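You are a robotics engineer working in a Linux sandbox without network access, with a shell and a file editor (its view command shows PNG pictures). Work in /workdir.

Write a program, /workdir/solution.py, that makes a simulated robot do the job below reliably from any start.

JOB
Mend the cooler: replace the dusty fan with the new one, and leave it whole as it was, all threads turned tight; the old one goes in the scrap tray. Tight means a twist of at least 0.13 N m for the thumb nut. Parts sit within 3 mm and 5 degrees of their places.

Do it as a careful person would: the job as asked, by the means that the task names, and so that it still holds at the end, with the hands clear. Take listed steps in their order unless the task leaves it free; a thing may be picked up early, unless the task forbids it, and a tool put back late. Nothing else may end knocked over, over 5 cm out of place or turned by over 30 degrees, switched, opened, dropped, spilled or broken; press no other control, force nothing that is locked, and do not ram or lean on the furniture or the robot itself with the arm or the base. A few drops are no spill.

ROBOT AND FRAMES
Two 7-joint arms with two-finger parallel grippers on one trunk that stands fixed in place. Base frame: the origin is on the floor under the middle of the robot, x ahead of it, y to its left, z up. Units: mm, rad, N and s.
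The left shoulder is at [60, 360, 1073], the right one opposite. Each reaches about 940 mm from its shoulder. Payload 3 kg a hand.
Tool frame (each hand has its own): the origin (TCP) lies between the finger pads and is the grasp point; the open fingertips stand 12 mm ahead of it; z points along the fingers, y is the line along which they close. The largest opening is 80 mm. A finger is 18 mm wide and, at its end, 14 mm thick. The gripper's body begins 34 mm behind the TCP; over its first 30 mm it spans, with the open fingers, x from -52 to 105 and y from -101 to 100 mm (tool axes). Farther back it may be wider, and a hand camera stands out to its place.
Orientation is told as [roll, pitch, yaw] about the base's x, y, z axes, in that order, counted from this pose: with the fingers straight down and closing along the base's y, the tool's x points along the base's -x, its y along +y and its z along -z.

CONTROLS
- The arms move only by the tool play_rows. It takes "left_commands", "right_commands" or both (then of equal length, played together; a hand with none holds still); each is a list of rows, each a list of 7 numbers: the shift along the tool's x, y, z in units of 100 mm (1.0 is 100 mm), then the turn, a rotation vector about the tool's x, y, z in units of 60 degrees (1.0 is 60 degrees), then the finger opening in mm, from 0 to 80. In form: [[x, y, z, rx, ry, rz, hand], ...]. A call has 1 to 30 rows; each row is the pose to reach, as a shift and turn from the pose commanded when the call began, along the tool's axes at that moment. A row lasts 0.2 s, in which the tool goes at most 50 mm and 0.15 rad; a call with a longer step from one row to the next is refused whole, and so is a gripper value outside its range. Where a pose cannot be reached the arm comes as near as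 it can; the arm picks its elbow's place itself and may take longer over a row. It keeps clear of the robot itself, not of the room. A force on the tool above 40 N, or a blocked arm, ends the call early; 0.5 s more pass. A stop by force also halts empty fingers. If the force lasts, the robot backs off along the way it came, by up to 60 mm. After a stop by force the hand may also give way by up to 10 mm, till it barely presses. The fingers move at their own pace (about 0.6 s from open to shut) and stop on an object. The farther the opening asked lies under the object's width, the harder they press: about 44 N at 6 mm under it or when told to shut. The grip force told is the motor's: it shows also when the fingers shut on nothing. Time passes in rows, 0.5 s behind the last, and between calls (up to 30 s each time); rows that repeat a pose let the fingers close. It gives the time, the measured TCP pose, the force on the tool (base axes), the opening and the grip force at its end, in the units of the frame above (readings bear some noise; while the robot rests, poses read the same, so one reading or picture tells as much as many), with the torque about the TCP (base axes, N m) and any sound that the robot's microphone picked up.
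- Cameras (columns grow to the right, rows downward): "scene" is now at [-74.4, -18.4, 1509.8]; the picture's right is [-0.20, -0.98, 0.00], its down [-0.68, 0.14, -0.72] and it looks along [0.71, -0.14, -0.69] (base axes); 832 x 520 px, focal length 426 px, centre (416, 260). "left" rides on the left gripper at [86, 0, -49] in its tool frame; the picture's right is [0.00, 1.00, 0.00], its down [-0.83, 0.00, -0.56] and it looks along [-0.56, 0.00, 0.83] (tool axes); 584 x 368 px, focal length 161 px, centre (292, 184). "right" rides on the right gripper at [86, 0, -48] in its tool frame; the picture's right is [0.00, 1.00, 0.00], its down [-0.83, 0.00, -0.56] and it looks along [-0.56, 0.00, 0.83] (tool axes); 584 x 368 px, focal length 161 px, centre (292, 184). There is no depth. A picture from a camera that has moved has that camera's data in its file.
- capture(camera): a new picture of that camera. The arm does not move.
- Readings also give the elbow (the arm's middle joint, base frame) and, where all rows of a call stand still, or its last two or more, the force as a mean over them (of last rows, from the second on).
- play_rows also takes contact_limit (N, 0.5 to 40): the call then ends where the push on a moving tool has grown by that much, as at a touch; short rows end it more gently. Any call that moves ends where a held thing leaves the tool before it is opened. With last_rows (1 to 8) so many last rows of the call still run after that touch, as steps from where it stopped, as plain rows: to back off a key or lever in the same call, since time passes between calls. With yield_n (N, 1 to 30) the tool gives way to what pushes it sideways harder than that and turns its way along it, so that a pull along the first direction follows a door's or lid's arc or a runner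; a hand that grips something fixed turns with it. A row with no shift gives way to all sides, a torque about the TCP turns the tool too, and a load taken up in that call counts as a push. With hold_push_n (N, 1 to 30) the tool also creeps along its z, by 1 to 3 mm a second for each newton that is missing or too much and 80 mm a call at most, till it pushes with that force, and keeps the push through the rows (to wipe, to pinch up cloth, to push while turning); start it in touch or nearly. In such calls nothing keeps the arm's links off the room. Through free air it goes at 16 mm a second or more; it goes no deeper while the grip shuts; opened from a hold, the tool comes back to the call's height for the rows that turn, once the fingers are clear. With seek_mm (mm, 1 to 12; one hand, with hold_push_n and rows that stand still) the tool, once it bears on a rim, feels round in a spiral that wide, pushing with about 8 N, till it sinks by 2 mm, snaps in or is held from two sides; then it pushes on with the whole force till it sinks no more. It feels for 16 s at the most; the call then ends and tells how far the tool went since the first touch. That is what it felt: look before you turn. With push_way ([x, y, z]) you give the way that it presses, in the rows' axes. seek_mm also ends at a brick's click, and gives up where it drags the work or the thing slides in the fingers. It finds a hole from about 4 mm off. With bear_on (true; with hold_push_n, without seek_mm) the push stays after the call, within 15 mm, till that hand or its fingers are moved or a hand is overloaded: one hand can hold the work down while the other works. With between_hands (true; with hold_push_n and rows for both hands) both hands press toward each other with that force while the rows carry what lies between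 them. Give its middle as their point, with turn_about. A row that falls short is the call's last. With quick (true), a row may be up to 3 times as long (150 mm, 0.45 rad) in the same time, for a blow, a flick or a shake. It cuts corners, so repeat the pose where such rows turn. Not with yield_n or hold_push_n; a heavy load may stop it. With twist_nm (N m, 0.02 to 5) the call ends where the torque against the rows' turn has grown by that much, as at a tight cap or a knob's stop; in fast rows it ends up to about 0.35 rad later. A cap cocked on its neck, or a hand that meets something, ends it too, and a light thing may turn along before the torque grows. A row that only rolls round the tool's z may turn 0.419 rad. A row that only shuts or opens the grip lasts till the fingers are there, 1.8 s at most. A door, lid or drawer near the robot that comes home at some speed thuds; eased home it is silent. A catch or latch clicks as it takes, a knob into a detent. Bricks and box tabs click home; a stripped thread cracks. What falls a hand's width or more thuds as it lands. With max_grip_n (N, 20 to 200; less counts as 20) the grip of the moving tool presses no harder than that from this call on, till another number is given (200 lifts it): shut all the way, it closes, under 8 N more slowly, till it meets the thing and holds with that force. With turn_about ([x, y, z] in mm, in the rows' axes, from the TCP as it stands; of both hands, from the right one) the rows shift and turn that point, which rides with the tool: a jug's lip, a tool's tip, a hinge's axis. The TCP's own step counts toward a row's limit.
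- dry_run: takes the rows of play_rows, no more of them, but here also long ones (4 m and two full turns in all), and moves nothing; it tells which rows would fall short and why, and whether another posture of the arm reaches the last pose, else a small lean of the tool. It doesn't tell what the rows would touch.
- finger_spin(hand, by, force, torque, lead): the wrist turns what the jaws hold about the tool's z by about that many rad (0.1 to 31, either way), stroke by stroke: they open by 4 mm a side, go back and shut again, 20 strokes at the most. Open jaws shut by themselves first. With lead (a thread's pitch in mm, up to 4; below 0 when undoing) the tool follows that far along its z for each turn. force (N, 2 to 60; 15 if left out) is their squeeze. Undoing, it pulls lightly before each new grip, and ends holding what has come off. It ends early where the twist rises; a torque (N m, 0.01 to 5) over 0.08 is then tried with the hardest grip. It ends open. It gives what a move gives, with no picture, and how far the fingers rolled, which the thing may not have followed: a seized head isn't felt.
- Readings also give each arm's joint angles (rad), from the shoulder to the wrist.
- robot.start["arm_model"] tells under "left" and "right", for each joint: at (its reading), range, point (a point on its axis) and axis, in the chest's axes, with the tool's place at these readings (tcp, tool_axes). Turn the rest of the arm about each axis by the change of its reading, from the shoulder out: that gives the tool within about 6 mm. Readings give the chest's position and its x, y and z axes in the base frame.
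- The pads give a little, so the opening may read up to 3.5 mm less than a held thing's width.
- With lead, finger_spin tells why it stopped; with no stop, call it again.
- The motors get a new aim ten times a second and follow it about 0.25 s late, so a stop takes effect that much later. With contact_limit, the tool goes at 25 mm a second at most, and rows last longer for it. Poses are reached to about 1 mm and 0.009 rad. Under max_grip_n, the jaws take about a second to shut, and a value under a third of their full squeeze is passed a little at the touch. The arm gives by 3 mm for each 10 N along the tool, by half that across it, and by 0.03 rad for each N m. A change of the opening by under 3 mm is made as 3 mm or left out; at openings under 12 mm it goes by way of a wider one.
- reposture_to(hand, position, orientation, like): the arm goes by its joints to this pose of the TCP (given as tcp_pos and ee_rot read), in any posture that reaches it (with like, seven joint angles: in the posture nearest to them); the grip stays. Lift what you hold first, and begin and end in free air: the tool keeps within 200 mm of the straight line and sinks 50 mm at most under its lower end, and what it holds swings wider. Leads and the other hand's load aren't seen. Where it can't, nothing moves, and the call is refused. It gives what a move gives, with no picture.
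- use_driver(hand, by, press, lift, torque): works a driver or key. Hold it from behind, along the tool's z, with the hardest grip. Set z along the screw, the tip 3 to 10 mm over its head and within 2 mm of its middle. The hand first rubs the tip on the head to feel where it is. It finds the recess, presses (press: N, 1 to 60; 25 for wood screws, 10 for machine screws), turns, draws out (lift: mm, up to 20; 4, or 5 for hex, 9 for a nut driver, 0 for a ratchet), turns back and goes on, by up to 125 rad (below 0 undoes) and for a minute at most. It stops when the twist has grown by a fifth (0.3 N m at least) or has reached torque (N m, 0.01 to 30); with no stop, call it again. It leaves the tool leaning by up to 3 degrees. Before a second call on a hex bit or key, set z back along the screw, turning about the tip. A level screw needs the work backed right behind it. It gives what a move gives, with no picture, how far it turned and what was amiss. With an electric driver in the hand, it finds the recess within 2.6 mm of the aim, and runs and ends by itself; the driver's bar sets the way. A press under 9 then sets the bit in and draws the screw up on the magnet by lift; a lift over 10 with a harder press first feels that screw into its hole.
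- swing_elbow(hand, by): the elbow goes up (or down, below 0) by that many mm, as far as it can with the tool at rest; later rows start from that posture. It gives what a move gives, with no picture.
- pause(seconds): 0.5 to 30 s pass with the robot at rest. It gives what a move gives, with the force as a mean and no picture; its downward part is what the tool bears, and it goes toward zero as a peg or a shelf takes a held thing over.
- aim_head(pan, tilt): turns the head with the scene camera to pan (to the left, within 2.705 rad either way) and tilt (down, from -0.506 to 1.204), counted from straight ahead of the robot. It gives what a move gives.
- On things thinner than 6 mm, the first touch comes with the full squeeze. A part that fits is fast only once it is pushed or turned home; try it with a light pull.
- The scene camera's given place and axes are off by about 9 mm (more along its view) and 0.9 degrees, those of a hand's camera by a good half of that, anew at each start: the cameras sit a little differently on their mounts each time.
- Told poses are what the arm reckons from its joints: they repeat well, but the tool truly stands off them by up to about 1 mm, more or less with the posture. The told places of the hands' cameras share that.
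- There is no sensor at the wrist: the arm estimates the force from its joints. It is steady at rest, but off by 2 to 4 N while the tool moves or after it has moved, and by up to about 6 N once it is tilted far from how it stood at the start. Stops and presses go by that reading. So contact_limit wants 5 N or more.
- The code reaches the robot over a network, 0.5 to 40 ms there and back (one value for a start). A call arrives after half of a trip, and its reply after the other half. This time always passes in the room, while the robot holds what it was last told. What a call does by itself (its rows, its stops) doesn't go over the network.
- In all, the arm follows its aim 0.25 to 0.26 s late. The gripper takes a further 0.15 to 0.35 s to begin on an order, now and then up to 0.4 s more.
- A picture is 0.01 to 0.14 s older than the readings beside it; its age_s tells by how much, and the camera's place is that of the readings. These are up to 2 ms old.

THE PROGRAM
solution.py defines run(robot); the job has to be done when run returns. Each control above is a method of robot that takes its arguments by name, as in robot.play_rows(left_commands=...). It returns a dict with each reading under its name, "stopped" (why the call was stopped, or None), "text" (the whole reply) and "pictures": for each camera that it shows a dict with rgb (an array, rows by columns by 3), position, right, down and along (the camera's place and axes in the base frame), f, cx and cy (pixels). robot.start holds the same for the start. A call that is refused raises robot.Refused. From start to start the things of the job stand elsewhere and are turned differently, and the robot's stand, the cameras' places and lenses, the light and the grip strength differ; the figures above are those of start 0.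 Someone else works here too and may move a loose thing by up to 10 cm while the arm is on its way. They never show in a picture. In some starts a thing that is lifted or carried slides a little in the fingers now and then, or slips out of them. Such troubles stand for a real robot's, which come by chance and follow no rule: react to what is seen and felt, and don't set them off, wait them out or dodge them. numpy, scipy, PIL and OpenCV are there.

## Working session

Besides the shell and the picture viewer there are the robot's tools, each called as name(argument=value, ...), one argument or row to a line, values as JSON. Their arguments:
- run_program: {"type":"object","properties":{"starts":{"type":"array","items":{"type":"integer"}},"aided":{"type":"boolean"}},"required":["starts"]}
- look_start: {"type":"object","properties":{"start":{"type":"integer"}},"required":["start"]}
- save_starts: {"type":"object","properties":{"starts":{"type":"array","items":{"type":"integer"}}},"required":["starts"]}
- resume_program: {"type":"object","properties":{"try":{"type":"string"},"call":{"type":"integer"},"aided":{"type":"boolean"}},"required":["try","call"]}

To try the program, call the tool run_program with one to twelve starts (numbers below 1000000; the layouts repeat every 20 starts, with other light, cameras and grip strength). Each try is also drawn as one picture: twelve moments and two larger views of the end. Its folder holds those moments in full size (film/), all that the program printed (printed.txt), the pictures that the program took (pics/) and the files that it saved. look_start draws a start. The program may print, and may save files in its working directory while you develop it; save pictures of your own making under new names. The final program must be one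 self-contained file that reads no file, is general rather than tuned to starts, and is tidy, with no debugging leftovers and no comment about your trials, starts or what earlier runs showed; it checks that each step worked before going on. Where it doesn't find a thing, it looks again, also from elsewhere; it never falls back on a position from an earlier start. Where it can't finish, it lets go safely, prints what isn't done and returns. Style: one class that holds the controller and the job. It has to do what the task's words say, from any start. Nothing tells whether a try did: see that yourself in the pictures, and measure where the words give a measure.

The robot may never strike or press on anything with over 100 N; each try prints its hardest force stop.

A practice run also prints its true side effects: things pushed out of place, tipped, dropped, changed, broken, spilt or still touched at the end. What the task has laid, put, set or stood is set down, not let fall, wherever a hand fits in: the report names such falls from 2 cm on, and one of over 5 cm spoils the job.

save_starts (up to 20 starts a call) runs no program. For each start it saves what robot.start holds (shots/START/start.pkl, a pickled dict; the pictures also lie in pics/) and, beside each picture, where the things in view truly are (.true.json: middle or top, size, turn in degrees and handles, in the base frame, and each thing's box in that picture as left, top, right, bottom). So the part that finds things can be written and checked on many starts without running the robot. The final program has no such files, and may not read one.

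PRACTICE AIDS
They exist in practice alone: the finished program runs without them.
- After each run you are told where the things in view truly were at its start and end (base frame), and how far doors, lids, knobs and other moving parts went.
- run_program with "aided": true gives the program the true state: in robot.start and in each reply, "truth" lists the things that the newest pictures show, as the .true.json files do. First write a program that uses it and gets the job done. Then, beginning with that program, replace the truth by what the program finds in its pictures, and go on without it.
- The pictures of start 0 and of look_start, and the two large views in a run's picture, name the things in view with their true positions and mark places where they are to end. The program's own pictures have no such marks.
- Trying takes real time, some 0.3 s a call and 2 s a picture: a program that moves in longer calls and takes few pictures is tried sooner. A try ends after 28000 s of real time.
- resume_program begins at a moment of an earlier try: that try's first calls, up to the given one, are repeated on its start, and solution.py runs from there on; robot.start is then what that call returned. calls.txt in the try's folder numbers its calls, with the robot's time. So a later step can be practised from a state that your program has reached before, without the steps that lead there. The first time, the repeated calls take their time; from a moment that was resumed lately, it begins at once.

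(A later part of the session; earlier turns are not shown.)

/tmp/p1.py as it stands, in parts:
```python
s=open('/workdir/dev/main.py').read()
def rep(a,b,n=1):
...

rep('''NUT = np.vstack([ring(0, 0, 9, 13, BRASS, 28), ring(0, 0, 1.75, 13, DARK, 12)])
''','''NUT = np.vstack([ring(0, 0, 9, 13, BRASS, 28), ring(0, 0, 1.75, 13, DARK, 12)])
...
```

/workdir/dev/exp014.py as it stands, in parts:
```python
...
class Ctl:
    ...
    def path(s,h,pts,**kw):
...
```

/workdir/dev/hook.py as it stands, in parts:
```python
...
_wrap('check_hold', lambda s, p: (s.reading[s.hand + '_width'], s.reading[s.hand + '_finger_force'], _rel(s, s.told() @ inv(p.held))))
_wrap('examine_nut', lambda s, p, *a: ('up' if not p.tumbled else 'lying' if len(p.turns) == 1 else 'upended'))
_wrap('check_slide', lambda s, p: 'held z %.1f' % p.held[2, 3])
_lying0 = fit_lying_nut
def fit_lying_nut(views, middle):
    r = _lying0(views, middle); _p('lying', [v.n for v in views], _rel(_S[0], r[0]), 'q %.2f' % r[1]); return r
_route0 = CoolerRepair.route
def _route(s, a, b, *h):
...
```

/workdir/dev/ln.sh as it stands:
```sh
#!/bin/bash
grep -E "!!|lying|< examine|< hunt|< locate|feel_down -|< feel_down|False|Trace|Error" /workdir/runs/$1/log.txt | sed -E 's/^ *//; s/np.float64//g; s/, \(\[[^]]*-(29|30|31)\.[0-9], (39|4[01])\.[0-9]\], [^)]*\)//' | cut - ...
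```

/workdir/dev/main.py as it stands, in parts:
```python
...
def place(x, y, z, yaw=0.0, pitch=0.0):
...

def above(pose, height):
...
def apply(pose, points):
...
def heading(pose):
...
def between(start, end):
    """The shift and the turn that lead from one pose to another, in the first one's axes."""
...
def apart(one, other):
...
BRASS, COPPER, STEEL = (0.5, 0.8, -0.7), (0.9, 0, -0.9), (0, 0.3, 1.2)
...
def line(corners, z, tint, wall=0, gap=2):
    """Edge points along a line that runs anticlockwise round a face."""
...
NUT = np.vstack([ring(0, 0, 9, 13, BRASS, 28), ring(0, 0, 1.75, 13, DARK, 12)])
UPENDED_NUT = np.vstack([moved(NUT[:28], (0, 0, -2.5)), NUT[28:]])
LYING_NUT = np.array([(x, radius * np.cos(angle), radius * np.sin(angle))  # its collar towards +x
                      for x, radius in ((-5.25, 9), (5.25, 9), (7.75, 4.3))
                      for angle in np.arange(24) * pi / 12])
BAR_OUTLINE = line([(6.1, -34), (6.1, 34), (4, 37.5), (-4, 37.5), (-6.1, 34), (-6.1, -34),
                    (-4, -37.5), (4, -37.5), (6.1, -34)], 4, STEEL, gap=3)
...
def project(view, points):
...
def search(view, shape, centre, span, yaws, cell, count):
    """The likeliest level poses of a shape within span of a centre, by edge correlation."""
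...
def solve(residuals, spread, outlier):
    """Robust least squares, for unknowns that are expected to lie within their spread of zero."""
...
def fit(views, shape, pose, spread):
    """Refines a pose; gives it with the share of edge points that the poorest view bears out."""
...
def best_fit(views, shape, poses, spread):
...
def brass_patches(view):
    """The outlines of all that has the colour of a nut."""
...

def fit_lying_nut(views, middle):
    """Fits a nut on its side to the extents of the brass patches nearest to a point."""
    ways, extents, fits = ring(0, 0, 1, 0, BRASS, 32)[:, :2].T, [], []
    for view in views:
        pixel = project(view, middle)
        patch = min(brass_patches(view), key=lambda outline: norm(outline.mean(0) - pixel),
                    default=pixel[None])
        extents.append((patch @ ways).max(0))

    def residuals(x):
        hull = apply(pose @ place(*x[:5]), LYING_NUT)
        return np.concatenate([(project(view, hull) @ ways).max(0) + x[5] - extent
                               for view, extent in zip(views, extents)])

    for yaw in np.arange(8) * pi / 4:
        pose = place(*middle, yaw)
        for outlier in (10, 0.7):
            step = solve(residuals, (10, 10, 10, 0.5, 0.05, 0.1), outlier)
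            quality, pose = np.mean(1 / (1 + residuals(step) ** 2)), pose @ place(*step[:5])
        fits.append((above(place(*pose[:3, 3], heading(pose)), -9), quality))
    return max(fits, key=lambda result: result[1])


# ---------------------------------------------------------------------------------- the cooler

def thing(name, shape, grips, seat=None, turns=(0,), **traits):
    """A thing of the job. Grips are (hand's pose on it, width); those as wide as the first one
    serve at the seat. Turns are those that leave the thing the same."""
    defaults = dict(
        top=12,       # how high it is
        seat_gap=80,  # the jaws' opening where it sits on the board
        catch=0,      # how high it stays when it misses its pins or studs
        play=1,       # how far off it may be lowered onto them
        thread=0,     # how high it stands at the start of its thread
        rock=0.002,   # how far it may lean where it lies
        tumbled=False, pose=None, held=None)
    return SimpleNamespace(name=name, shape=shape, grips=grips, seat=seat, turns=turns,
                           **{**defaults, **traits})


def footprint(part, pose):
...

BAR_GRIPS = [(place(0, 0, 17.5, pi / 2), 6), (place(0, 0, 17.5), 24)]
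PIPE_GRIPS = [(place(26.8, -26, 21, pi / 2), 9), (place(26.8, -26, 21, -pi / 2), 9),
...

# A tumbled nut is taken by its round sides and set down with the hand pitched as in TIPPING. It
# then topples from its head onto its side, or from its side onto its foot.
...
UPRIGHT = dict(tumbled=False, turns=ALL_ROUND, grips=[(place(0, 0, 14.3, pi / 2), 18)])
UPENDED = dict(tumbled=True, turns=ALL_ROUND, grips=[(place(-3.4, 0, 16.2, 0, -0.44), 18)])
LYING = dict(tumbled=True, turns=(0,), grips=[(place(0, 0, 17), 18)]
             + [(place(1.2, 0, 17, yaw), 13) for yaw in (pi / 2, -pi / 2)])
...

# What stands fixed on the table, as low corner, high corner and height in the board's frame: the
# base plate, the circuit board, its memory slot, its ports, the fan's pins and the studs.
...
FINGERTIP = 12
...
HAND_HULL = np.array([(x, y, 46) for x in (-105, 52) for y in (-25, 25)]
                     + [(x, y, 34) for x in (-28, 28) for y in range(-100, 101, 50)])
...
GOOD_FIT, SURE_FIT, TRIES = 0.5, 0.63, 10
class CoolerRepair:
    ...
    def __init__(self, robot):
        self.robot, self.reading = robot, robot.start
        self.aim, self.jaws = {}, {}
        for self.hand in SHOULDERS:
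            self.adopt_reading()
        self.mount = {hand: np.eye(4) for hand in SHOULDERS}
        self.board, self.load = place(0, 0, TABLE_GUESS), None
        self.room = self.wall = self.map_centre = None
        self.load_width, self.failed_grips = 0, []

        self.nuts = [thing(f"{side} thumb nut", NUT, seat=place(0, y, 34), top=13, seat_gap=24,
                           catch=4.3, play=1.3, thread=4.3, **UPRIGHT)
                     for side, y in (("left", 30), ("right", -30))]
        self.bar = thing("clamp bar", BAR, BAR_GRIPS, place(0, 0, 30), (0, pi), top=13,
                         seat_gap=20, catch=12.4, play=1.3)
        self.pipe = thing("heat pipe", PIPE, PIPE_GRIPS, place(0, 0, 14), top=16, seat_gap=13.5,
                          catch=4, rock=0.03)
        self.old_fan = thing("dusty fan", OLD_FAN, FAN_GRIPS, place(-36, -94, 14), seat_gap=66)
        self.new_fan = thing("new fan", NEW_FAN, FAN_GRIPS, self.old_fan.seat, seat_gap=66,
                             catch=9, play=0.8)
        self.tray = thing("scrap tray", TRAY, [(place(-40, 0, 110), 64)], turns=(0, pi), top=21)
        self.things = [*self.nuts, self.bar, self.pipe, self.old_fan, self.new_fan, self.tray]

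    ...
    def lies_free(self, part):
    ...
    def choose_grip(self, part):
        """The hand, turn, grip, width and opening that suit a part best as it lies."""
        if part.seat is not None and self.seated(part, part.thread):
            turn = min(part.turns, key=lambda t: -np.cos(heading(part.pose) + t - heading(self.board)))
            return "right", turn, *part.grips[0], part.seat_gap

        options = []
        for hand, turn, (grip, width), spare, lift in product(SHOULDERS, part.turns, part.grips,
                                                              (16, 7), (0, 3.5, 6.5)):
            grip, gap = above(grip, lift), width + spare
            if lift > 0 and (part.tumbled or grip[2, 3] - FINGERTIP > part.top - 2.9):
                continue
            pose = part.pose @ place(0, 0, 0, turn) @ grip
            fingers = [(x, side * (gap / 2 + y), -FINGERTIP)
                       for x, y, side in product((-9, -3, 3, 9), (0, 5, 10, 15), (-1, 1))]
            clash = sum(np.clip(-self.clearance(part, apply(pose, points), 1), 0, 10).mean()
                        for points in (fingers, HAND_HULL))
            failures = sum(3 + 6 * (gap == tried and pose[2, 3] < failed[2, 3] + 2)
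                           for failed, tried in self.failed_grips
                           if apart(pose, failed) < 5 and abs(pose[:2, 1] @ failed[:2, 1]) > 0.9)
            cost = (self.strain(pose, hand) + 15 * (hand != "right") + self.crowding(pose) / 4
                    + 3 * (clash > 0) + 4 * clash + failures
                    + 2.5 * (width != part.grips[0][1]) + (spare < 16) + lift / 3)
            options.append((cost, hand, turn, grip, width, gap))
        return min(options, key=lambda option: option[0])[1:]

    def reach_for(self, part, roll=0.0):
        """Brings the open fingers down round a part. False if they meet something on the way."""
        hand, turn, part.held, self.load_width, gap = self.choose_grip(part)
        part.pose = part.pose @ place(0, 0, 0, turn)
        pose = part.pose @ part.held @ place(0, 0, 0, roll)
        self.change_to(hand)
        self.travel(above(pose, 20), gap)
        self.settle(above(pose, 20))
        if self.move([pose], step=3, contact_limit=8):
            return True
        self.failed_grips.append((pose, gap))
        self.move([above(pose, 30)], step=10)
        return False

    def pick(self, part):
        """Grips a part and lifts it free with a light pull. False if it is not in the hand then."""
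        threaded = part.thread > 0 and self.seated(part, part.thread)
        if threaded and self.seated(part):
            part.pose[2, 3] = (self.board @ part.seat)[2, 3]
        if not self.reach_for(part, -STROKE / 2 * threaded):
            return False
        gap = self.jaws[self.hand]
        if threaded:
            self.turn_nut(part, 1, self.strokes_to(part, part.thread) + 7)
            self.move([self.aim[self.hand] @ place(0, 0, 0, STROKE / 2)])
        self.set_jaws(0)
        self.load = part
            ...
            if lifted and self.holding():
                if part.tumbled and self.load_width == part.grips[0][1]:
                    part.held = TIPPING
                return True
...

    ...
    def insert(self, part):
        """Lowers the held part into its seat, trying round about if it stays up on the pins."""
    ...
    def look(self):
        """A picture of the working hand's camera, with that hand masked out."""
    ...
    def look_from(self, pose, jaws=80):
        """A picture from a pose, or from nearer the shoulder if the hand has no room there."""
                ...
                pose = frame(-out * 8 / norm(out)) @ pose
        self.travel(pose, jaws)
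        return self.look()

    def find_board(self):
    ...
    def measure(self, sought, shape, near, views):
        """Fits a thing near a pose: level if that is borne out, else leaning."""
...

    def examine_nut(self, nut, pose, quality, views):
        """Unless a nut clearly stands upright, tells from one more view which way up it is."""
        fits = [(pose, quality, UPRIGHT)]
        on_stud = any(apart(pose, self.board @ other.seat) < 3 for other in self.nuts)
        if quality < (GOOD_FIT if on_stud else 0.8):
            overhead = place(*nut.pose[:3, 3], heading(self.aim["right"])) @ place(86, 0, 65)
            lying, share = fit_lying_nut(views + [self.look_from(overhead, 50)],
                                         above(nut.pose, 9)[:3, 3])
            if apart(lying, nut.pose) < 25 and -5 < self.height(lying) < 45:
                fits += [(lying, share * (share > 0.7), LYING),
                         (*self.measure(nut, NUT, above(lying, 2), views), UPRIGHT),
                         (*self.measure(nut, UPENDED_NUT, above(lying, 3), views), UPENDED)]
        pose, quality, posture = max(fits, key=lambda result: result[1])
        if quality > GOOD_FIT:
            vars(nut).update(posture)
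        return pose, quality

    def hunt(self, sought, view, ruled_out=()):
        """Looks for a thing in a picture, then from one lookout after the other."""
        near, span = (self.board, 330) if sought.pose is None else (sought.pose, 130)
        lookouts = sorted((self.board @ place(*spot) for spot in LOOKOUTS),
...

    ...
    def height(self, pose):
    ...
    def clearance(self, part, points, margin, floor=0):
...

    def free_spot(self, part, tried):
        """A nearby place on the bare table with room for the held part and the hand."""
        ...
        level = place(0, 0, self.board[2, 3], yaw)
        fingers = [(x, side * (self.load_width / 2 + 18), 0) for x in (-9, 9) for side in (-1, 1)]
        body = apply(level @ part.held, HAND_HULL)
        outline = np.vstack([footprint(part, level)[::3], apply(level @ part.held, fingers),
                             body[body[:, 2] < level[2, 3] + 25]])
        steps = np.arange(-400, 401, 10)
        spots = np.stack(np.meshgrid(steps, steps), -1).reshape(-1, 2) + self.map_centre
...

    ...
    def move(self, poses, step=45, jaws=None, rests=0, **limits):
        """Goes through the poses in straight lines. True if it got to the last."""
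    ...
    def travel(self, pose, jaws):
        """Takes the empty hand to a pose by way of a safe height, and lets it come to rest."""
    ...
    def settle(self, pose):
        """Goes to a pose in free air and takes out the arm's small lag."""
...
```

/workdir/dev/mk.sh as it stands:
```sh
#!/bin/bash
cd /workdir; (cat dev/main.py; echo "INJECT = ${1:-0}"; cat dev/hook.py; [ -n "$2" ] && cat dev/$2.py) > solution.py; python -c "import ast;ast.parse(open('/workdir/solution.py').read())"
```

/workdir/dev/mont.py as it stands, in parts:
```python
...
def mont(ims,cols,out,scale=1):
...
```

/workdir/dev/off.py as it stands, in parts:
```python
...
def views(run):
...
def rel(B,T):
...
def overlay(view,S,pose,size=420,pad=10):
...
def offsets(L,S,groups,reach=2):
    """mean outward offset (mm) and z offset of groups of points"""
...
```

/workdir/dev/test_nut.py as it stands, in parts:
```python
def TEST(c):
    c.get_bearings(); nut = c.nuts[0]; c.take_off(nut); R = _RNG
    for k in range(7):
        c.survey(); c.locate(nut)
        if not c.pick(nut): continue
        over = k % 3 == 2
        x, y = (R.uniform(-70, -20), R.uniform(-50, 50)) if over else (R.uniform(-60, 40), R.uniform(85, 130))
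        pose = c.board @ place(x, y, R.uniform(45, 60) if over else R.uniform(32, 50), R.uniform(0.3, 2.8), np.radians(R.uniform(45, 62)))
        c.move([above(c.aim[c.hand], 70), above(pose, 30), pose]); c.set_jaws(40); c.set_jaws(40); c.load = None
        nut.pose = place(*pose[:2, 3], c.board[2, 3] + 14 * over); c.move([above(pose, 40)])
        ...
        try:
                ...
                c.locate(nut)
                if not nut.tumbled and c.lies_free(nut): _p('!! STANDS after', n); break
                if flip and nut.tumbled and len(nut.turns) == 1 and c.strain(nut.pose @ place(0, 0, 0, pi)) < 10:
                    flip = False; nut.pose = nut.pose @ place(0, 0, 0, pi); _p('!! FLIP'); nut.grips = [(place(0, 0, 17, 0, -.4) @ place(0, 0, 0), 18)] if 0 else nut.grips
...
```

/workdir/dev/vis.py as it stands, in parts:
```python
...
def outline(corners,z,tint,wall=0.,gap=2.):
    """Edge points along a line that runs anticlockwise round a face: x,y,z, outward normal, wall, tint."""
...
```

View /workdir/v/a3.png

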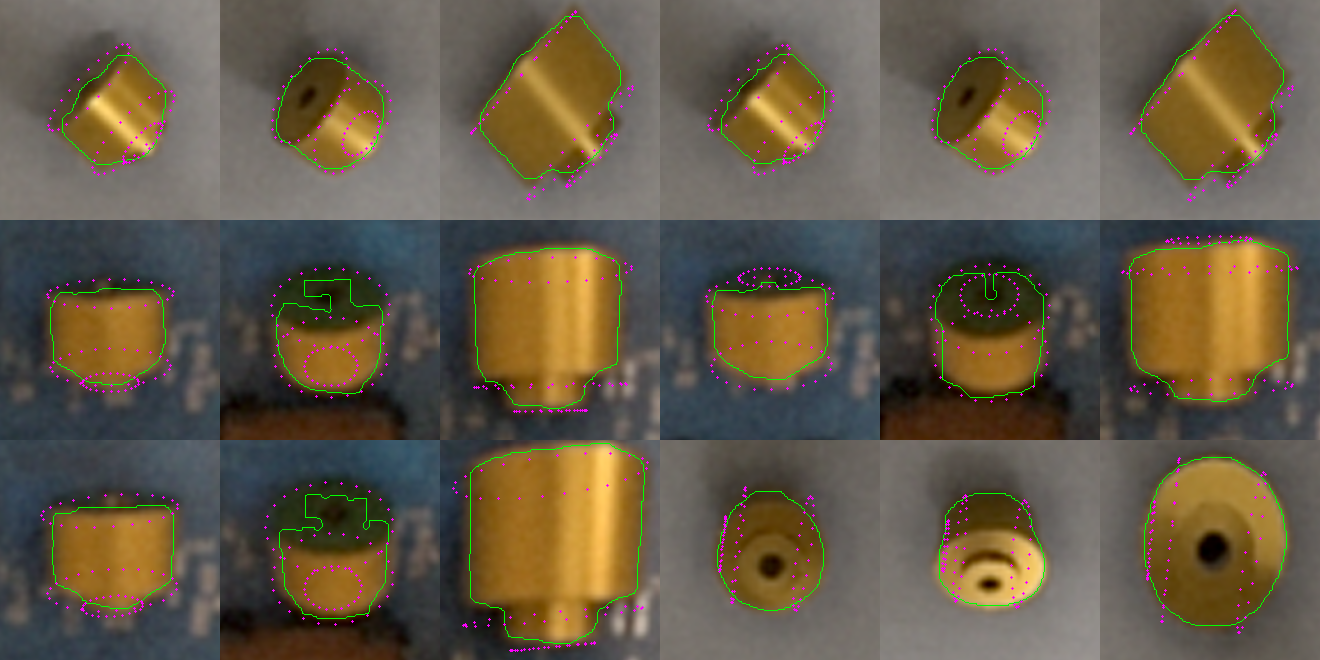

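```bash
cd /workdir && cat > /tmp/a6.py <<'E'
import sys; sys.path.insert(0,'/workdir/dev'); sys.path.insert(0,'/tmp')
from off import *
def T(a=-5,b=5,c=8,r=9,k=4.3):
    return np.vstack([line(e,z,BRASS,gap=1) for e,z in (
    ([(b-1,r),(a+1,r)],9),([(a+1,-r),(b-1,-r)],9),([(a,7),(a,-7)],17),
    ([(b,-8),(b,-5)],15),([(b,5),(b,8)],15),([(b+1,-k),(c,-k)],9),([(c,k),(b+1,k)],9),([(c,-3.5),(c,3.5)],12.5))])
def centre_brass(views,point):
    pixels=[]
    for view in views:
        pixel=project(view,point)
        pixels.append(min(((o.min(0)+o.max(0))/2 for o in brass_patches(view)),key=lambda c:norm(c-pixel),default=pixel))
    return point+solve(lambda x:np.concatenate([project(v,point+x)-p for v,p in zip(views,pixels)]),(20,20,20),20)
if __name__=='__main__':
  ims=[]; S=T(); L=[]
  for run,p,ids in (('023_start13',(-80,151,9),[[28,29,30],[31,32,33]]),('023_start15',(-42,3,23),[[38,39,40],[41,42,43],[47,48,49],[54,55,56],[63,64,65],[74,75,76]]),('023_start13',(-98,113,9),[[25,26,27]])):
    V=views(run); B=V[-1].board
    for idx in ids:
        vs=[V[i] for i in idx]; c2=centre_brass(vs[:2],apply(B,p)+4); c=centre_brass(vs,c2)
        near=c-(0,0,9); two=[vs[2],vs[0]]
        f=search(vs[2],S,near,8,np.arange(56)*pi/28,.7,1)[0]
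        pose,q=fit(two,S,f,(5,5,5,.002,.002,.1)); _,q2=fit(two,S,f@place(0,0,0,pi),(5,5,5,.002,.002,.1))
        print(idx,apply(inv(B),c2),apply(inv(B),c),rel(B,pose),'q %.2f flipped %.2f'%(q,q2),'off',round(norm(vs[2].camera[:2,3]-pose[:2,3])))
        if len(ims)<12: ims+=[overlay(v,S,pose,220,8) for v in two]
        if q>.5: L.append(SimpleNamespace(views=two,pose=pose))
  n=S[:,3:5]; offsets(L,S,[('sides',abs(S[:,1])>8.5),('top',n[:,0]<-.5),('shoulder',(n[:,0]>.5)&(S[:,0]<6)),('collar sides',(abs(n[:,1])>.5)&(abs(S[:,1])<5)),('collar end',(n[:,0]>.5)&(S[:,0]>6))])
  mont(ims,6,'/workdir/v/a3.png')
E
python /tmp/a6.py
```

```text
[28, 29, 30] [-80.66 150.48   8.23] [-81.11 149.76   9.31] (-80.55 149.69 -0.34 | 0.0 -0.0 90.7) q 0.87 flipped 0.51 off 4
[31, 32, 33] [-80.77 150.09   8.84] [-81.21 149.7    9.6 ] (-80.57 149.77 -0.69 | 0.0 -0.1 91.2) q 0.85 flipped 0.49 off 4
[38, 39, 40] [-41.76   3.6   24.47] [-42.37   3.54  25.41] (-43.24 3.05 14.48 | -0.0 -0.2 2.9) q 0.60 flipped 0.43 off 8
[41, 42, 43] [-41.86   3.36  24.58] [-42.36   3.36  25.19] (-43.46 3.27 13.69 | 0.0 -0.2 2.2) q 0.57 flipped 0.38 off 0
[47, 48, 49] [-41.57   2.63  23.66] [-41.54   2.75  23.5 ] (-43.58 2.83 17.17 | -0.0 -0.2 2.5) q 0.72 flipped 0.36 off 6
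[54, 55, 56] [-41.54   3.43  24.49] [-42.5    3.39  25.88] (-43.26 3.02 13.84 | -0.0 -0.2 2.5) q 0.47 flipped 0.34 off 12
[63, 64, 65] [-41.85   3.61  24.76] [-42.65   3.67  25.93] (-43.24 3.40 13.57 | 0.0 -0.2 1.7) q 0.53 flipped 0.49 off 14
[74, 75, 76] [-42.8    3.04  25.85] [-42.22   3.19  25.16] (-43.29 3.30 13.92 | -0.1 -0.2 2.1) q 0.53 flipped 0.40 off 20
[25, 26, 27] [-98.71 113.93   4.32] [-98.84 112.85   5.76] (-98.23 112.75 -0.23 | -0.0 -0.0 -51.3) q 0.34 flipped 0.38 off 6
    sides found 0.98 w 0.96 out -0.22 | out -0.23 z 0.12 res 0.34
    top found 0.99 w 0.99 out 0.09 | out 0.08 z -0.23 res 0.24
    shoulder found 0.95 w 0.93 out 0.21 | out 0.19 z 0.82 res 0.38
    collar sides found 0.98 w 0.86 out 0.32 | out 0.32 z -0.96 res 0.61
    collar end found 1.00 w 1.00 out 0.32 | out 0.32 z -0.02 res 0.35
```

View /workdir/v/a3.png

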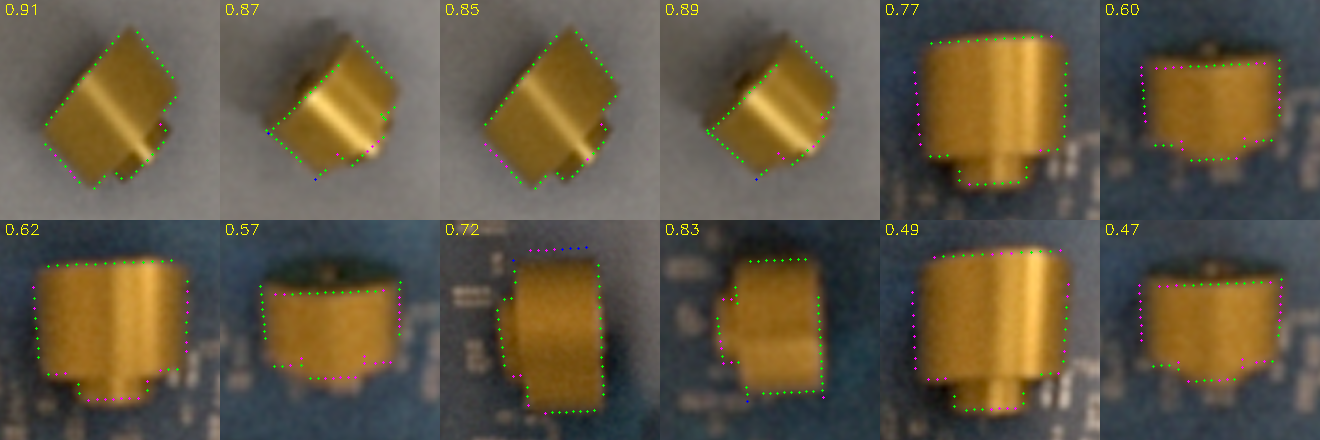

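```bash
cd /workdir && sed -i 's/def T(a=-5,b=5,c=8,r=9,k=4.3)/def T(a=-5,b=5.2,c=8.3,r=8.6,k=4.6)/' /tmp/a6.py && python /tmp/a6.py | cut -c1-150 && cat > /tmp/p2.py <<'E'
exec(open('/tmp/p1.py').read().split("rep('''NUT =")[0])
between('LYING_NUT = ','BAR_OUTLINE =','''LYING_NUT = np.vstack([line(edge, z, BRASS, gap=1) for edge, z in (  # from above, collar at +x
    ([(4.2, 8.6), (-4, 8.6)], 9), ([(-4, -8.6), (4.2, -8.6)], 9), ([(-5, 7), (-5, -7)], 17),
    ([(5.2, -8), (5.2, -5)], 15), ([(5.2, 5), (5.2, 8)], 15), ([(6.2, -4.6), (8.3, -4.6)], 9),
    ([(8.3, 4.6), (6.2, 4.6)], 9), ([(8.3, -3.5), (8.3, 3.5)], 12.5))])
''')
between('def fit_lying_nut','# ---------------------------------------------------------------------------------- the cooler','''def brass_middle(views, point):
    """The point in space that the brass patches nearest to a given point agree on."""
    pixels = []
    for view in views:
        pixel = project(view, point)
        middles = [(outline.min(0) + outline.max(0)) / 2 for outline in brass_patches(view)]
        pixels.append(min(middles, key=lambda middle: norm(middle - pixel), default=pixel))
    return point + solve(lambda x: np.concatenate(
        [project(view, point + x) - pixel for view, pixel in zip(views, pixels)]), (20, 20, 20), 20)


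''')
between('    def examine_nut','    def hunt','''    def examine_nut(self, nut, pose, quality, views):
        """Unless a nut clearly stands upright, tells with a view from overhead which way up it is."""
        fits = [(pose, quality, UPRIGHT)]
        if quality < (GOOD_FIT if self.on_stud(pose) else 0.8):
            middle = brass_middle(views, above(nut.pose, 8)[:3, 3])
            near = place(*middle - (0, 0, 7), heading(self.aim["right"]))
            if apart(near, nut.pose) < 25 and -6 < self.height(near) < 45:
                overhead = self.look_from(near @ place(86, 0, 65), 50)
                lying = search(overhead, LYING_NUT, middle - (0, 0, 9), 8,
                               np.arange(56) * pi / 28, 0.7, 1)
                fits += [(*best_fit([overhead, views[0]], LYING_NUT, lying,
                                    (5, 5, 5, 0.002, 0.002, 0.1)), LYING),
                         (*self.measure(nut, NUT, near, views), UPRIGHT),
                         (*self.measure(nut, UPENDED_NUT, near, views), UPENDED)]
        pose, quality, posture = max(fits, key=lambda result: result[1])
        if quality > GOOD_FIT:
            vars(nut).update(posture)
        return pose, quality

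''')
rep('''        if quality < (GOOD_FIT if self.on_stud(pose) else 0.8):
''','''        on_stud = any(apart(pose, self.board @ other.seat) < 3 for other in self.nuts)
        if quality < (GOOD_FIT if on_stud else 0.8):
''')
open('/workdir/dev/main.py','w').write(s)
s=open('/workdir/dev/hook.py').read()
between('_lying0 =','_route0','')
rep("'q %.2f' % r[1])\n    return r","'q %.2f' % r[1], 'lying' if shape is LYING_NUT else 'upended' if shape is UPENDED_NUT else '')\n    return r")
open('/workdir/dev/hook.py','w').write(s)
E
python /tmp/p2.py; sed -i 's/R.uniform(45, 62)/R.uniform(42, 55)/; s/R.uniform(0.3, 2.8)/R.uniform(1.0, 2.8)/; s/range(7)/range(9)/' dev/test_nut.py; sed -i 's/"!!|lying|/"!!|fit.*lying|/' dev/ln.sh; dev/mk.sh 0 test_nut
```

```text
[28, 29, 30] [-80.66 150.48   8.23] [-81.11 149.76   9.31] (-80.71 149.53 0.24 | -0.0 0.1 91.5) q 0.94 flipped 0.55 off 4
[31, 32, 33] [-80.77 150.09   8.84] [-81.21 149.7    9.6 ] (-80.76 149.62 -0.33 | -0.0 0.0 91.3) q 0.91 flipped 0.55 off 4
[38, 39, 40] [-41.76   3.6   24.47] [-42.37   3.54  25.41] (-43.34 3.28 14.16 | -0.0 -0.1 2.7) q 0.77 flipped 0.51 off 8
[41, 42, 43] [-41.86   3.36  24.58] [-42.36   3.36  25.19] (-43.47 3.15 14.00 | 0.0 -0.2 1.8) q 0.64 flipped 0.57 off 0
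[47, 48, 49] [-41.57   2.63  23.66] [-41.54   2.75  23.5 ] (-43.65 3.43 16.36 | 0.1 -0.1 1.0) q 0.77 flipped 0.47 off 6
[54, 55, 56] [-41.54   3.43  24.49] [-42.5    3.39  25.88] (-43.36 3.24 13.96 | -0.0 -0.1 2.9) q 0.68 flipped 0.49 off 13
[63, 64, 65] [-41.85   3.61  24.76] [-42.65   3.67  25.93] (-43.34 3.45 14.50 | -0.0 -0.1 1.6) q 0.81 flipped 0.53 off 14
[74, 75, 76] [-42.8    3.04  25.85] [-42.22   3.19  25.16] (-43.30 3.35 14.11 | 0.0 -0.1 1.8) q 0.68 flipped 0.36 off 20
[25, 26, 27] [-98.71 113.93   4.32] [-98.84 112.85   5.76] (-98.55 113.07 1.68 | -0.0 -0.0 -34.6) q 0.49 flipped 0.40 off 7
    sides found 1.00 w 0.98 out 0.02 | out 0.01 z 0.07 res 0.30
    top found 0.99 w 0.99 out 0.07 | out 0.07 z -0.37 res 0.26
    shoulder found 0.97 w 0.92 out 0.13 | out 0.12 z 0.37 res 0.34
    collar sides found 1.00 w 0.87 out 0.09 | out 0.09 z -0.91 res 0.45
    collar end found 1.00 w 1.00 out 0.11 | out 0.10 z 0.11 res 0.26
```

run_program(
  starts=[13,15],
  aided=true,
)

```text
start 13: the program ran to its end; ended at 569 s after 415 calls; force stops 2, the hardest at 42 N; side effects: none; picture: runs/024_start13/film.png
truly, at the start (base frame, mm): new fan middle [580.0, -202.0, 746.0], turned -143.0 degrees; copper heat pipe middle [498.0, -131.0, 762.0], turned -90.0 degrees; clamp bar middle [490.0, -78.0, 777.0], turned -90.0 degrees; thumb nut middle [490.0, -48.0, 781.0], turned -90.0 degrees; thumb nut middle [490.0, -108.0, 781.0], turned -90.0 degrees; dusty fan middle [454.0, -172.0, 760.0], turned -90.0 degrees; scrap tray top [497.0, -345.0, 744.0], turned -90.0 degrees; plug block middle [487.0, 265.0, 750.0], turned -82.0 degrees; scrap tray middle [497.0, -345.0, 751.0], turned -90.0 degrees; rubber foot middle [417.0,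 265.0, 746.0], turned -81.0 degrees; battery cover middle [437.0, 345.0, 750.0], turned 2.0 degrees; rubber foot middle [357.0, 265.0, 746.0], turned -95.0 degrees; leaflet middle [755.0, -259.0, 873.0], turned -87.0 degrees
truly, at the end (base frame, mm): new fan middle [580.0, -202.0, 746.0], turned -143.0 degrees; copper heat pipe middle [499.0, -131.0, 762.0], turned -90.0 degrees; clamp bar middle [490.0, -78.0, 777.0], turned -90.0 degrees; thumb nut middle [470.0, -131.0, 763.0], turned 173.0 degrees; thumb nut middle [490.0, -108.0, 781.0], turned -92.0 degrees; dusty fan middle [454.0, -172.0, 760.0], turned -91.0 degrees; scrap tray top [497.0, -345.0, 744.0], turned -90.0 degrees; scrap tray middle [497.0, -345.0, 751.0], turned -90.0 degrees; battery cover middle [437.0, 345.0, 750.0], turned 2.0 degrees; battery cell middle [345.0, 450.0, 753.0], turned -180.0 degrees; leaflet middle [755.0, -259.0, 873.0], turned -87.0 degrees; protection board middle [392.0, 550.0, 753.0], turned -90.0 degrees; rubber foot middle [417.0, 265.0, 746.0], turned -81.0 degrees; rubber foot middle [357.0, 265.0, 746.0], turned -95.0 degrees; plug block middle [487.0, 265.0, 750.0], turned -82.0 degrees; cell holder middle [353.0, 550.0, 745.0], turned -90.0 degrees

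start 15: the program ran to its end; ended at 763 s after 566 calls; force stops 0; side effects: none; picture: runs/024_start15/film.png
truly, at the start (base frame, mm): new fan middle [623.0, -146.0, 746.0], turned 102.0 degrees; copper heat pipe middle [548.0, -181.0, 762.0], turned -90.0 degrees; clamp bar middle [540.0, -128.0, 777.0], turned -90.0 degrees; thumb nut middle [540.0, -98.0, 781.0], turned -90.0 degrees; thumb nut middle [540.0, -158.0, 781.0], turned -90.0 degrees; dusty fan middle [504.0, -222.0, 760.0], turned -90.0 degrees; scrap tray top [547.0, -395.0, 744.0], turned -90.0 degrees; rubber foot middle [407.0, 215.0, 746.0], turned -95.0 degrees; rubber foot middle [467.0, 215.0, 746.0], turned -81.0 degrees; plug block middle [537.0, 215.0, 750.0], turned -82.0 degrees; scrap tray middle [547.0, -395.0, 751.0], turned -90.0 degrees; battery cover middle [487.0, 295.0, 750.0], turned 2.0 degrees
truly, at the end (base frame, mm): new fan middle [623.0, -146.0, 746.0], turned 102.0 degrees; copper heat pipe middle [548.0, -181.0, 762.0], turned -90.0 degrees; clamp bar middle [540.0, -128.0, 777.0], turned -91.0 degrees; thumb nut middle [522.0, -49.0, 748.0], turned 94.0 degrees; thumb nut middle [540.0, -158.0, 781.0], turned -94.0 degrees; dusty fan middle [504.0, -222.0, 760.0], turned -90.0 degrees; scrap tray top [547.0, -395.0, 744.0], turned -90.0 degrees; scrap tray middle [547.0, -395.0, 751.0], turned -90.0 degrees; battery cell middle [395.0, 400.0, 753.0], turned 180.0 degrees; protection board middle [442.0, 500.0, 753.0], turned -90.0 degrees; cell holder middle [403.0, 500.0, 745.0], turned -90.0 degrees; battery cover middle [487.0, 295.0, 750.0], turned 2.0 degrees; rubber foot middle [407.0, 215.0, 746.0], turned -95.0 degrees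; rubber foot middle [467.0, 215.0, 746.0], turned -81.0 degrees; leaflet middle [834.0, -293.0, 873.0], turned -97.0 degrees; plug block middle [537.0, 215.0, 750.0], turned -82.0 degrees
```

```bash
cd /workdir && cat > dev/ln.sh <<'E'
#!/bin/bash
grep -E "!!|< examine|< hunt|< locate|< feel_down|False|Trace|Error" /workdir/runs/$1/log.txt | sed -E 's/^ *//; s/np.float64//g; s/(, )?\(\[[^]]*-(29|30|31)\.[0-9], (39|4[01])\.[0-9]\], [^)]*\)//; s/< examine_nut \([^)]*\)/exam/; s/< feel_down ([-0-9.]*).*, ([0-9.]*)\)$/feel \1 w\2/' | awk '/^exam|^feel|False/{printf "%s; ", $0; next}{print}' | cut -c1-${2:-190}
E
dev/ln.sh 024_start13 | tail -n +5; echo; dev/ln.sh 024_start15 | tail -n +5 | head -70
```

```text
exam 0.97 up; < locate  ('(0.2 109.8 -0.1 | 0.0 0.0 -0.2)', [([1.5, 109.1, 5.1], 175.0, 0)])
!! DROP 0 (-16.4 96.4 41.9 | 0.0 53.3 79.4)
exam 0.03 up; < hunt  ('(-42.1 97.6 0.0 | 0.0 0.0 -0.1)', [([-40.5, 97.1, 8.1], 231.0, 90)])
exam 0.87 lying; < locate  ('(-43.3 96.6 -0.3 | 0.0 -0.0 50.1)', [([-40.5, 97.1, 8.1], 231.0, 90)])
feel -0.52 w16.6; exam 0.90 up; < locate  ('(-80.0 148.2 -0.2 | 0.1 0.0 0.0)', [([-78.5, 148.1, 5.1], -31.0, 0)])
!! STANDS after 1
exam 0.90 up; < locate  ('(-79.9 148.4 -0.2 | 0.1 0.0 0.0)', [([-78.5, 148.1, 5.1], -31.0, 0)])
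!! DROP 1 (-44.5 108.0 35.4 | -0.0 47.2 108.2)
exam 0.00 up; < hunt  ('(-31.7 74.7 0.0 | 0.0 0.0 -0.1)', [([-29.5, 75.1, 9.1], 232.0, 155)])
exam 0.68 up; < locate  ('(-31.6 71.9 -0.6 | -23.4 0.1 -0.0)', [([-29.5, 75.1, 9.1], 232.0, 155)])
feel -4.57 w16.6; exam 1.00 upended; < locate  ('(-10.0 108.9 -0.7 | 0.0 0.0 90.0)', [([-8.5, 108.1, 6.1], 228.0, 179)])
feel 0.28 w16.6; exam 0.94 lying; < locate  ('(13.9 160.1 -0.6 | 0.0 0.0 89.1)', [([15.5, 161.1, 8.1], -90.0, 90)])
feel -1.82 w16.6; exam 1.00 up; < locate  ('(9.6 177.1 -0.4 | 0.0 0.0 0.0)', [([11.5, 177.1, 5.1], -28.0, 0)])
!! STANDS after 3
exam 0.95 up; < locate  ('(9.6 176.9 0.0 | 0.0 0.0 0.0)', [([11.5, 177.1, 5.1], -28.0, 0)])
!! call 259 stopped in row 10 (right hand): the force on the tool passed its limit at 42 N (the readings are from after the stop); the commanded pose is now the measured one
!! DROP 2 (-27.3 -24.0 49.1 | 0.0 49.3 100.8)
exam 0.24 up; < hunt  ('(-14.6 -57.8 0.0 | 0.0 0.0 -0.1)', [([-18.5, -53.9, 22.1], 263.0, 90)])
exam 0.77 lying; < locate  ('(-20.5 -54.5 14.7 | 0.0 -0.1 81.7)', [([-18.5, -53.9, 22.1], 263.0, 90)])
< reach_for False ('right', '(-20.4 -54.7 61.8 | 0.0 -0.1 81.6)'); < pick False ; exam 0.66 lying; < locate  ('(-20.2 -54.3 13.8 | 0.0 -0.1 81.5)', [([-18.5, -53.9, 22.1], 263.0, 90)])
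< reach_for False ('right', '(-20.0 -54.7 60.6 | 0.0 -0.1 81.1)'); < pick False ; exam 0.77 lying; < locate  ('(-20.6 -54.3 15.9 | 0.0 0.0 83.2)', [([-18.5, -53.9, 22.1], 263.0, 90)])
< reach_for False ('right', '(-21.1 -53.0 62.4 | -0.1 0.4 -6.7)'); < pick False ; exam 0.79 lying; < locate  ('(-20.4 -54.5 14.1 | -0.0 -0.0 81.7)', [([-18.5, -53.9, 22.1], 263.0, 90)])
< reach_for False ('right', '(-19.7 -54.5 61.0 | 0.1 -0.3 -8.2)'); < pick False ; exam 0.74 lying; < locate  ('(-20.2 -54.4 14.1 | 0.0 -0.1 81.7)', [([-18.5, -53.9, 22.1], 263.0, 90)])
< reach_for False ('right', '(-20.2 -54.7 61.7 | 0.1 0.0 81.7)'); < pick False ; exam 0.64 lying; < locate  ('(-20.2 -54.3 13.9 | 0.0 -0.1 82.2)', [([-18.5, -53.9, 22.1], 263.0, 90)])
< reach_for False ('right', '(-19.8 -54.4 61.0 | -0.2 -0.1 82.3)'); < pick False ; exam 0.72 lying; < locate  ('(-20.6 -54.3 16.4 | 0.1 0.0 82.2)', [([-18.5, -53.9, 22.1], 263.0, 90)])
!! call 385 stopped in row 3 (right hand): the force on the tool passed its limit at 40 N (the readings are from after the stop); the commanded pose is now the measured one
< reach_for False ('right', '(-19.4 -53.7 63.4 | 0.3 0.3 -8.0)'); < pick False ; exam 0.64 lying; < locate  ('(-20.4 -54.3 13.8 | -0.0 -0.1 81.6)', [([-18.5, -53.9, 22.1], 263.0, 90)])
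< reach_for False ('right', '(-19.9 -53.4 61.3 | -0.2 -0.2 -8.3)'); < pick False ; !! NOT STANDING

exam 0.93 up; < locate  ('(-0.3 110.9 -0.5 | -0.0 0.0 -0.0)', [([-0.2, 111.2, 6.0], 181.0, 0)])
!! DROP 0 (31.6 116.0 36.0 | 0.0 50.9 71.8)
exam 0.97 up; exam 0.95 up; < locate  ('(27.2 102.2 -0.3 | -0.1 0.0 -0.0)', [([26.8, 102.2, 6.0], 184.0, 0)])
!! STANDS after 0
exam 0.97 up; < locate  ('(27.5 102.2 -0.6 | -0.1 0.0 -0.0)', [([26.8, 102.2, 6.0], 184.0, 0)])
!! DROP 1 (-53.2 104.5 37.6 | 0.0 48.8 79.3)
exam 0.00 up; < hunt  ('(-51.9 78.9 0.0 | 0.0 0.0 0.0)', [([-52.2, 79.2, 9.0], 8.0, 163)])
exam 0.75 up; < locate  ('(-52.4 77.4 -0.8 | -14.3 0.1 -0.2)', [([-52.2, 79.2, 9.0], 8.0, 163)])
feel -3.28 w16.7; exam 0.95 upended; < locate  ('(-49.8 109.5 -0.2 | 0.0 0.0 89.8)', [([-50.2, 110.2, 6.0], 8.0, 180)])
feel 1.96 w16.6; exam 0.81 lying; < locate  ('(-58.1 131.3 -0.4 | -0.0 -0.0 87.1)', [([-58.2, 133.2, 9.0], 88.0, 90)])
feel -0.64 w16.6; exam 0.93 up; < locate  ('(-60.5 148.1 0.6 | 0.0 0.0 0.0)', [([-60.2, 149.2, 6.0], 110.0, 0)])
!! STANDS after 3
exam 0.93 up; < locate  ('(-60.6 148.8 -0.1 | 0.0 0.0 0.0)', [([-60.2, 149.2, 6.0], 110.0, 0)])
!! DROP 2 (-47.9 -11.0 58.8 | -0.0 48.3 89.9)
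exam 0.88 upended; exam 1.00 upended; < locate  ('(-39.7 -0.1 14.0 | 0.0 -0.1 -179.9)', [([-40.2, 0.2, 20.0], 16.0, 180)])
feel 1.46 w16.6; exam 0.89 lying; < locate  ('(29.6 159.7 0.1 | 0.0 0.1 90.0)', [([28.8, 161.2, 9.0], -89.0, 90)])
feel 0.16 w16.6; exam 0.93 up; < locate  ('(29.7 177.3 -0.3 | -0.0 0.0 -0.0)', [([29.8, 177.2, 6.0], 250.0, 0)])
!! STANDS after 2
exam 0.95 up; < locate  ('(29.7 177.1 -0.2 | -0.0 0.0 -0.0)', [([29.8, 177.2, 6.0], 250.0, 0)])
!! DROP 3 (-20.2 115.2 44.0 | 0.0 47.7 140.5)
exam 0.95 up; exam 0.85 up; < locate  ('(-11.7 106.8 0.0 | 0.0 0.0 -0.0)', [([-12.2, 107.2, 6.0], -59.0, 0)])
!! STANDS after 0
exam 0.00 up; < hunt  ('(56.4 121.6 0.0 | 0.0 0.0 0.0)', [([55.8, 122.2, 6.0], -56.0, 0)])
exam 0.97 up; < locate  ('(56.3 122.3 -0.6 | -0.0 0.0 0.0)', [([55.8, 122.2, 6.0], -56.0, 0)])
!! DROP 4 (8.6 103.7 39.3 | 0.0 43.6 85.3)
exam 0.98 lying; exam 0.91 lying; < locate  ('(7.6 81.3 0.1 | 0.0 0.1 122.0)', [([5.8, 83.2, 9.0], -58.0, 90)])
!! FLIP
feel 0.16 w16.4; exam 0.93 upended; < locate  ('(79.7 123.6 -1.0 | 0.0 0.0 90.1)', [([79.8, 123.2, 6.0], 69.0, 180)])
feel 0.66 w16.6; exam 0.89 lying; < locate  ('(79.8 130.4 -0.6 | 0.0 -0.0 87.9)', [([79.8, 132.2, 9.0], 88.0, 90)])
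feel -0.44 w16.4; exam 1.00 up; < locate  ('(80.0 147.9 -0.4 | -0.0 0.0 -0.0)', [([79.8, 148.2, 6.0], 107.0, 0)])
!! STANDS after 3
exam 0.90 up; < locate  ('(80.0 147.4 0.0 | -0.0 0.0 0.0)', [([79.8, 148.2, 6.0], 107.0, 0)])
!! short 458 (-28.6 -10.4 51.1 | 0.0 54.0 93.4) (-34.3 -10.2 51.3 | 0.3 54.3 93.5) [0.939, 0.696, -0.253, 1.948, -0.592, 1.229, -0.524]
!! short 460 (-28.5 -10.4 91.1 | -0.0 54.0 93.4) (-22.3 -10.3 91.1 | -0.3 53.5 93.2) [0.934, 0.614, -0.262, 1.957, -0.602, 1.269, -0.564]
!! DROP 5 (-28.5 -10.4 51.1 | 0.0 54.0 93.4)
exam 0.23 up; < hunt  ('(-36.3 -36.1 0.0 | 0.0 0.0 0.0)', [([-40.2, -32.8, 23.0], 32.0, 90)])
exam 0.66 lying; < locate  ('(-41.1 -33.4 15.0 | 0.1 0.0 29.8)', [([-40.2, -32.8, 23.0], 32.0, 90)])
feel 0.56 w16.6; exam 0.93 up; < locate  ('(-81.2 136.3 0.1 | 0.0 -0.0 90.2)', [([-81.2, 137.2, 6.0], 156.0, 0)])
!! STANDS after 1
exam 0.90 up; < locate  ('(-81.2 136.2 0.3 | 0.0 0.0 0.0)', [([-81.2, 137.2, 6.0], 156.0, 0)])
!! DROP 6 (-18.0 89.0 33.8 | 0.0 49.1 110.1)
exam 1.00 up; exam 0.97 up; < locate  ('(-13.9 79.2 2.5 | 10.8 -36.8 -4.6)', [([-18.2, 78.2, 8.0], 185.0, 35)])
!! STANDS after 0
exam 0.97 up; < locate  ('(-14.3 79.0 2.5 | 10.2 -34.6 -5.2)', [([-18.2, 78.2, 8.0], 185.0, 35)])
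< reach_for False ('right', '(-25.6 76.3 49.0 | 0.0 -30.3 48.3)'); < pick False ; exam 1.00 up; < locate  ('(-13.9 78.9 2.4 | 8.2 -36.4 -3.8)', [([-18.2, 78.2, 8.0], 185.0, 35)])
< reach_for False ('right', '(-26.3 75.6 48.4 | 0.1 -30.1 50.0)'); < pick False ; 
```

```bash
cd /workdir && cat > /tmp/p3.py <<'E'
exec(open('/tmp/p1.py').read().split("rep('''NUT =")[0])
between('# A tumbled nut is taken','# What stands fixed','''# The ways a nut can lie. One that tips is taken by its round sides and set down with the hand as in
# TIPPING: it then topples from its head onto its side, or from its side onto its foot.
ALL_ROUND = np.arange(8) * pi / 4
UPRIGHT = dict(tumbled=False, tips=False, top=13, turns=ALL_ROUND,
               grips=[(place(0, 0, 14.3, pi / 2), 18)])
LEANING = dict(tumbled=True, tips=False, top=15, turns=(0, pi),
               grips=[(place(0, 0, 15), 18), (place(0, 0, 15, pi / 2), 19.5)])
UPENDED = dict(tumbled=True, tips=True, top=13, turns=ALL_ROUND,
               grips=[(place(-3.4, 0, 16.2, 0, -0.44), 18)])
LYING = dict(tumbled=True, tips=True, top=18, turns=(0,), grips=[(place(0, 0, 17), 18)]
             + [(place(1.6, 0, 19.5, yaw), 13) for yaw in (pi / 2, -pi / 2)])
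TIPPING = place(5.7, 0, 16, 0, pi / 4)

''')
rep('tumbled=False, pose=None','tumbled=False, tips=False, pose=None')
rep('''seat=place(0, y, 34), top=13, seat_gap=24,
                           catch=4.3, play''','''seat=place(0, y, 34), seat_gap=24, catch=4.3,
                           play''')
between('            if lift > 0 and (part.tumbled','            failures = sum','''            main = width == part.grips[0][1]
            if lift > 0 and (part.tips and main or grip[2, 3] - FINGERTIP > part.top - 2.9):
                continue
            pose = part.pose @ place(0, 0, 0, turn) @ grip
            tips, body = (np.clip(-self.clearance(part, apply(pose, points), 1), 0, 10)
                          for points in (fingertips(gap), HAND_HULL))
            clash = tips.mean() + body.max()
''')
rep('2.5 * (width != part.grips[0][1])','2.5 * (not main)')
rep('if part.tumbled and self.load_width == part.grips[0][1]:','if part.tips and self.load_width == part.grips[0][1]:')
rep('''BAR_GRIPS = [''','''def fingertips(opening):
    return np.array([(x, side * (opening / 2 + y), -FINGERTIP)
                     for x, y, side in product((-9, -3, 3, 9), (0, 5, 10, 15), (-1, 1))])


BAR_GRIPS = [''')
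rep('''        fingers = [(x, side * (self.load_width / 2 + 18), 0) for x in (-9, 9) for side in (-1, 1)]
        body = apply(level @ part.held, HAND_HULL)
        outline = np.vstack([footprint(part, level)[::3], apply(level @ part.held, fingers),
                             body[body[:, 2] < level[2, 3] + 25]])
''','''        hull = apply(level @ part.held, np.vstack([fingertips(self.load_width + 6), HAND_HULL]))
        outline = np.vstack([footprint(part, level)[::3], hull[hull[:, 2] < level[2, 3] + 25]])
''')
rep('''        self.travel(above(pose, 20), gap)
        self.settle(above(pose, 20))
''','''        hover = self.clear_of_things(above(pose, 20), gap)
        self.travel(hover, gap)
        self.settle(hover)
''')
rep('''        self.move([above(pose, 30)], step=10)
        return False
''','''        self.move([hover], step=10)
        return False
''')
rep('''        self.travel(pose, jaws)
        return self.look()
''','''        self.travel(self.clear_of_things(pose, jaws), jaws)
        return self.look()
''')
rep('''    def free_spot(self''','''    def clear_of_things(self, pose, opening):
        """A hand's pose, raised as far as its fingers and body need to pass over what is known."""
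        points = apply(pose, np.vstack([fingertips(opening), HAND_HULL]))
        return above(pose, max(0, 4 - self.clearance(None, points, 6).min()))

    def free_spot(self''')
rep('''        pose, quality, posture = max(fits, key=lambda result: result[1])
''','''        pose, quality, posture = max(fits, key=lambda result: result[1])
        if pose[2, 2] < np.cos(0.17):
            middle, lean = apply(pose, (0, 0, 7)), np.arctan2(pose[1, 2], pose[0, 2])
            pose, posture = place(*middle - (0, 0, 7), lean), LEANING
''')
open('/workdir/dev/main.py','w').write(s)
s=open('/workdir/dev/hook.py').read()
rep("'lying' if len(p.turns) == 1 else","'lying' if len(p.turns) == 1 else 'leaning' if not p.tips else")
open('/workdir/dev/hook.py','w').write(s)
s=open('/workdir/dev/test_nut.py').read()
rep("R.uniform(45, 60) if over","R.uniform(62, 68) if over")
rep("if not nut.tumbled and c.lies_free(nut)","if not nut.tumbled and c.lies_free(nut)")
rep("flip and nut.tumbled","0 and nut.tumbled")
rep("over = k % 3 == 2","over = k % 2")
rep("R.uniform(-70, -20), R.uniform(-50, 50)","R.uniform(-70, 10), R.uniform(-40, 60)")
rep("c.move([above(c.aim[c.hand], 70), above(pose, 30), pose])","pose = c.clear_of_things(pose, 40); c.move([above(c.aim[c.hand], 70), above(pose, 30), pose])")
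open('/workdir/dev/test_nut.py','w').write(s)
E
python /tmp/p3.py; dev/mk.sh 0 test_nut; dev/ln.sh 024_start15 | tail -n 12 | cut -c1-250
```

```text
!! DROP 5 (-28.5 -10.4 51.1 | 0.0 54.0 93.4)
exam 0.23 up; < hunt  ('(-36.3 -36.1 0.0 | 0.0 0.0 0.0)', [([-40.2, -32.8, 23.0], 32.0, 90)])
exam 0.66 lying; < locate  ('(-41.1 -33.4 15.0 | 0.1 0.0 29.8)', [([-40.2, -32.8, 23.0], 32.0, 90)])
feel 0.56 w16.6; exam 0.93 up; < locate  ('(-81.2 136.3 0.1 | 0.0 -0.0 90.2)', [([-81.2, 137.2, 6.0], 156.0, 0)])
!! STANDS after 1
exam 0.90 up; < locate  ('(-81.2 136.2 0.3 | 0.0 0.0 0.0)', [([-81.2, 137.2, 6.0], 156.0, 0)])
!! DROP 6 (-18.0 89.0 33.8 | 0.0 49.1 110.1)
exam 1.00 up; exam 0.97 up; < locate  ('(-13.9 79.2 2.5 | 10.8 -36.8 -4.6)', [([-18.2, 78.2, 8.0], 185.0, 35)])
!! STANDS after 0
exam 0.97 up; < locate  ('(-14.3 79.0 2.5 | 10.2 -34.6 -5.2)', [([-18.2, 78.2, 8.0], 185.0, 35)])
< reach_for False ('right', '(-25.6 76.3 49.0 | 0.0 -30.3 48.3)'); < pick False ; exam 1.00 up; < locate  ('(-13.9 78.9 2.4 | 8.2 -36.4 -3.8)', [([-18.2, 78.2, 8.0], 185.0, 35)])
< reach_for False ('right', '(-26.3 75.6 48.4 | 0.1 -30.1 50.0)'); < pick False ; 
```

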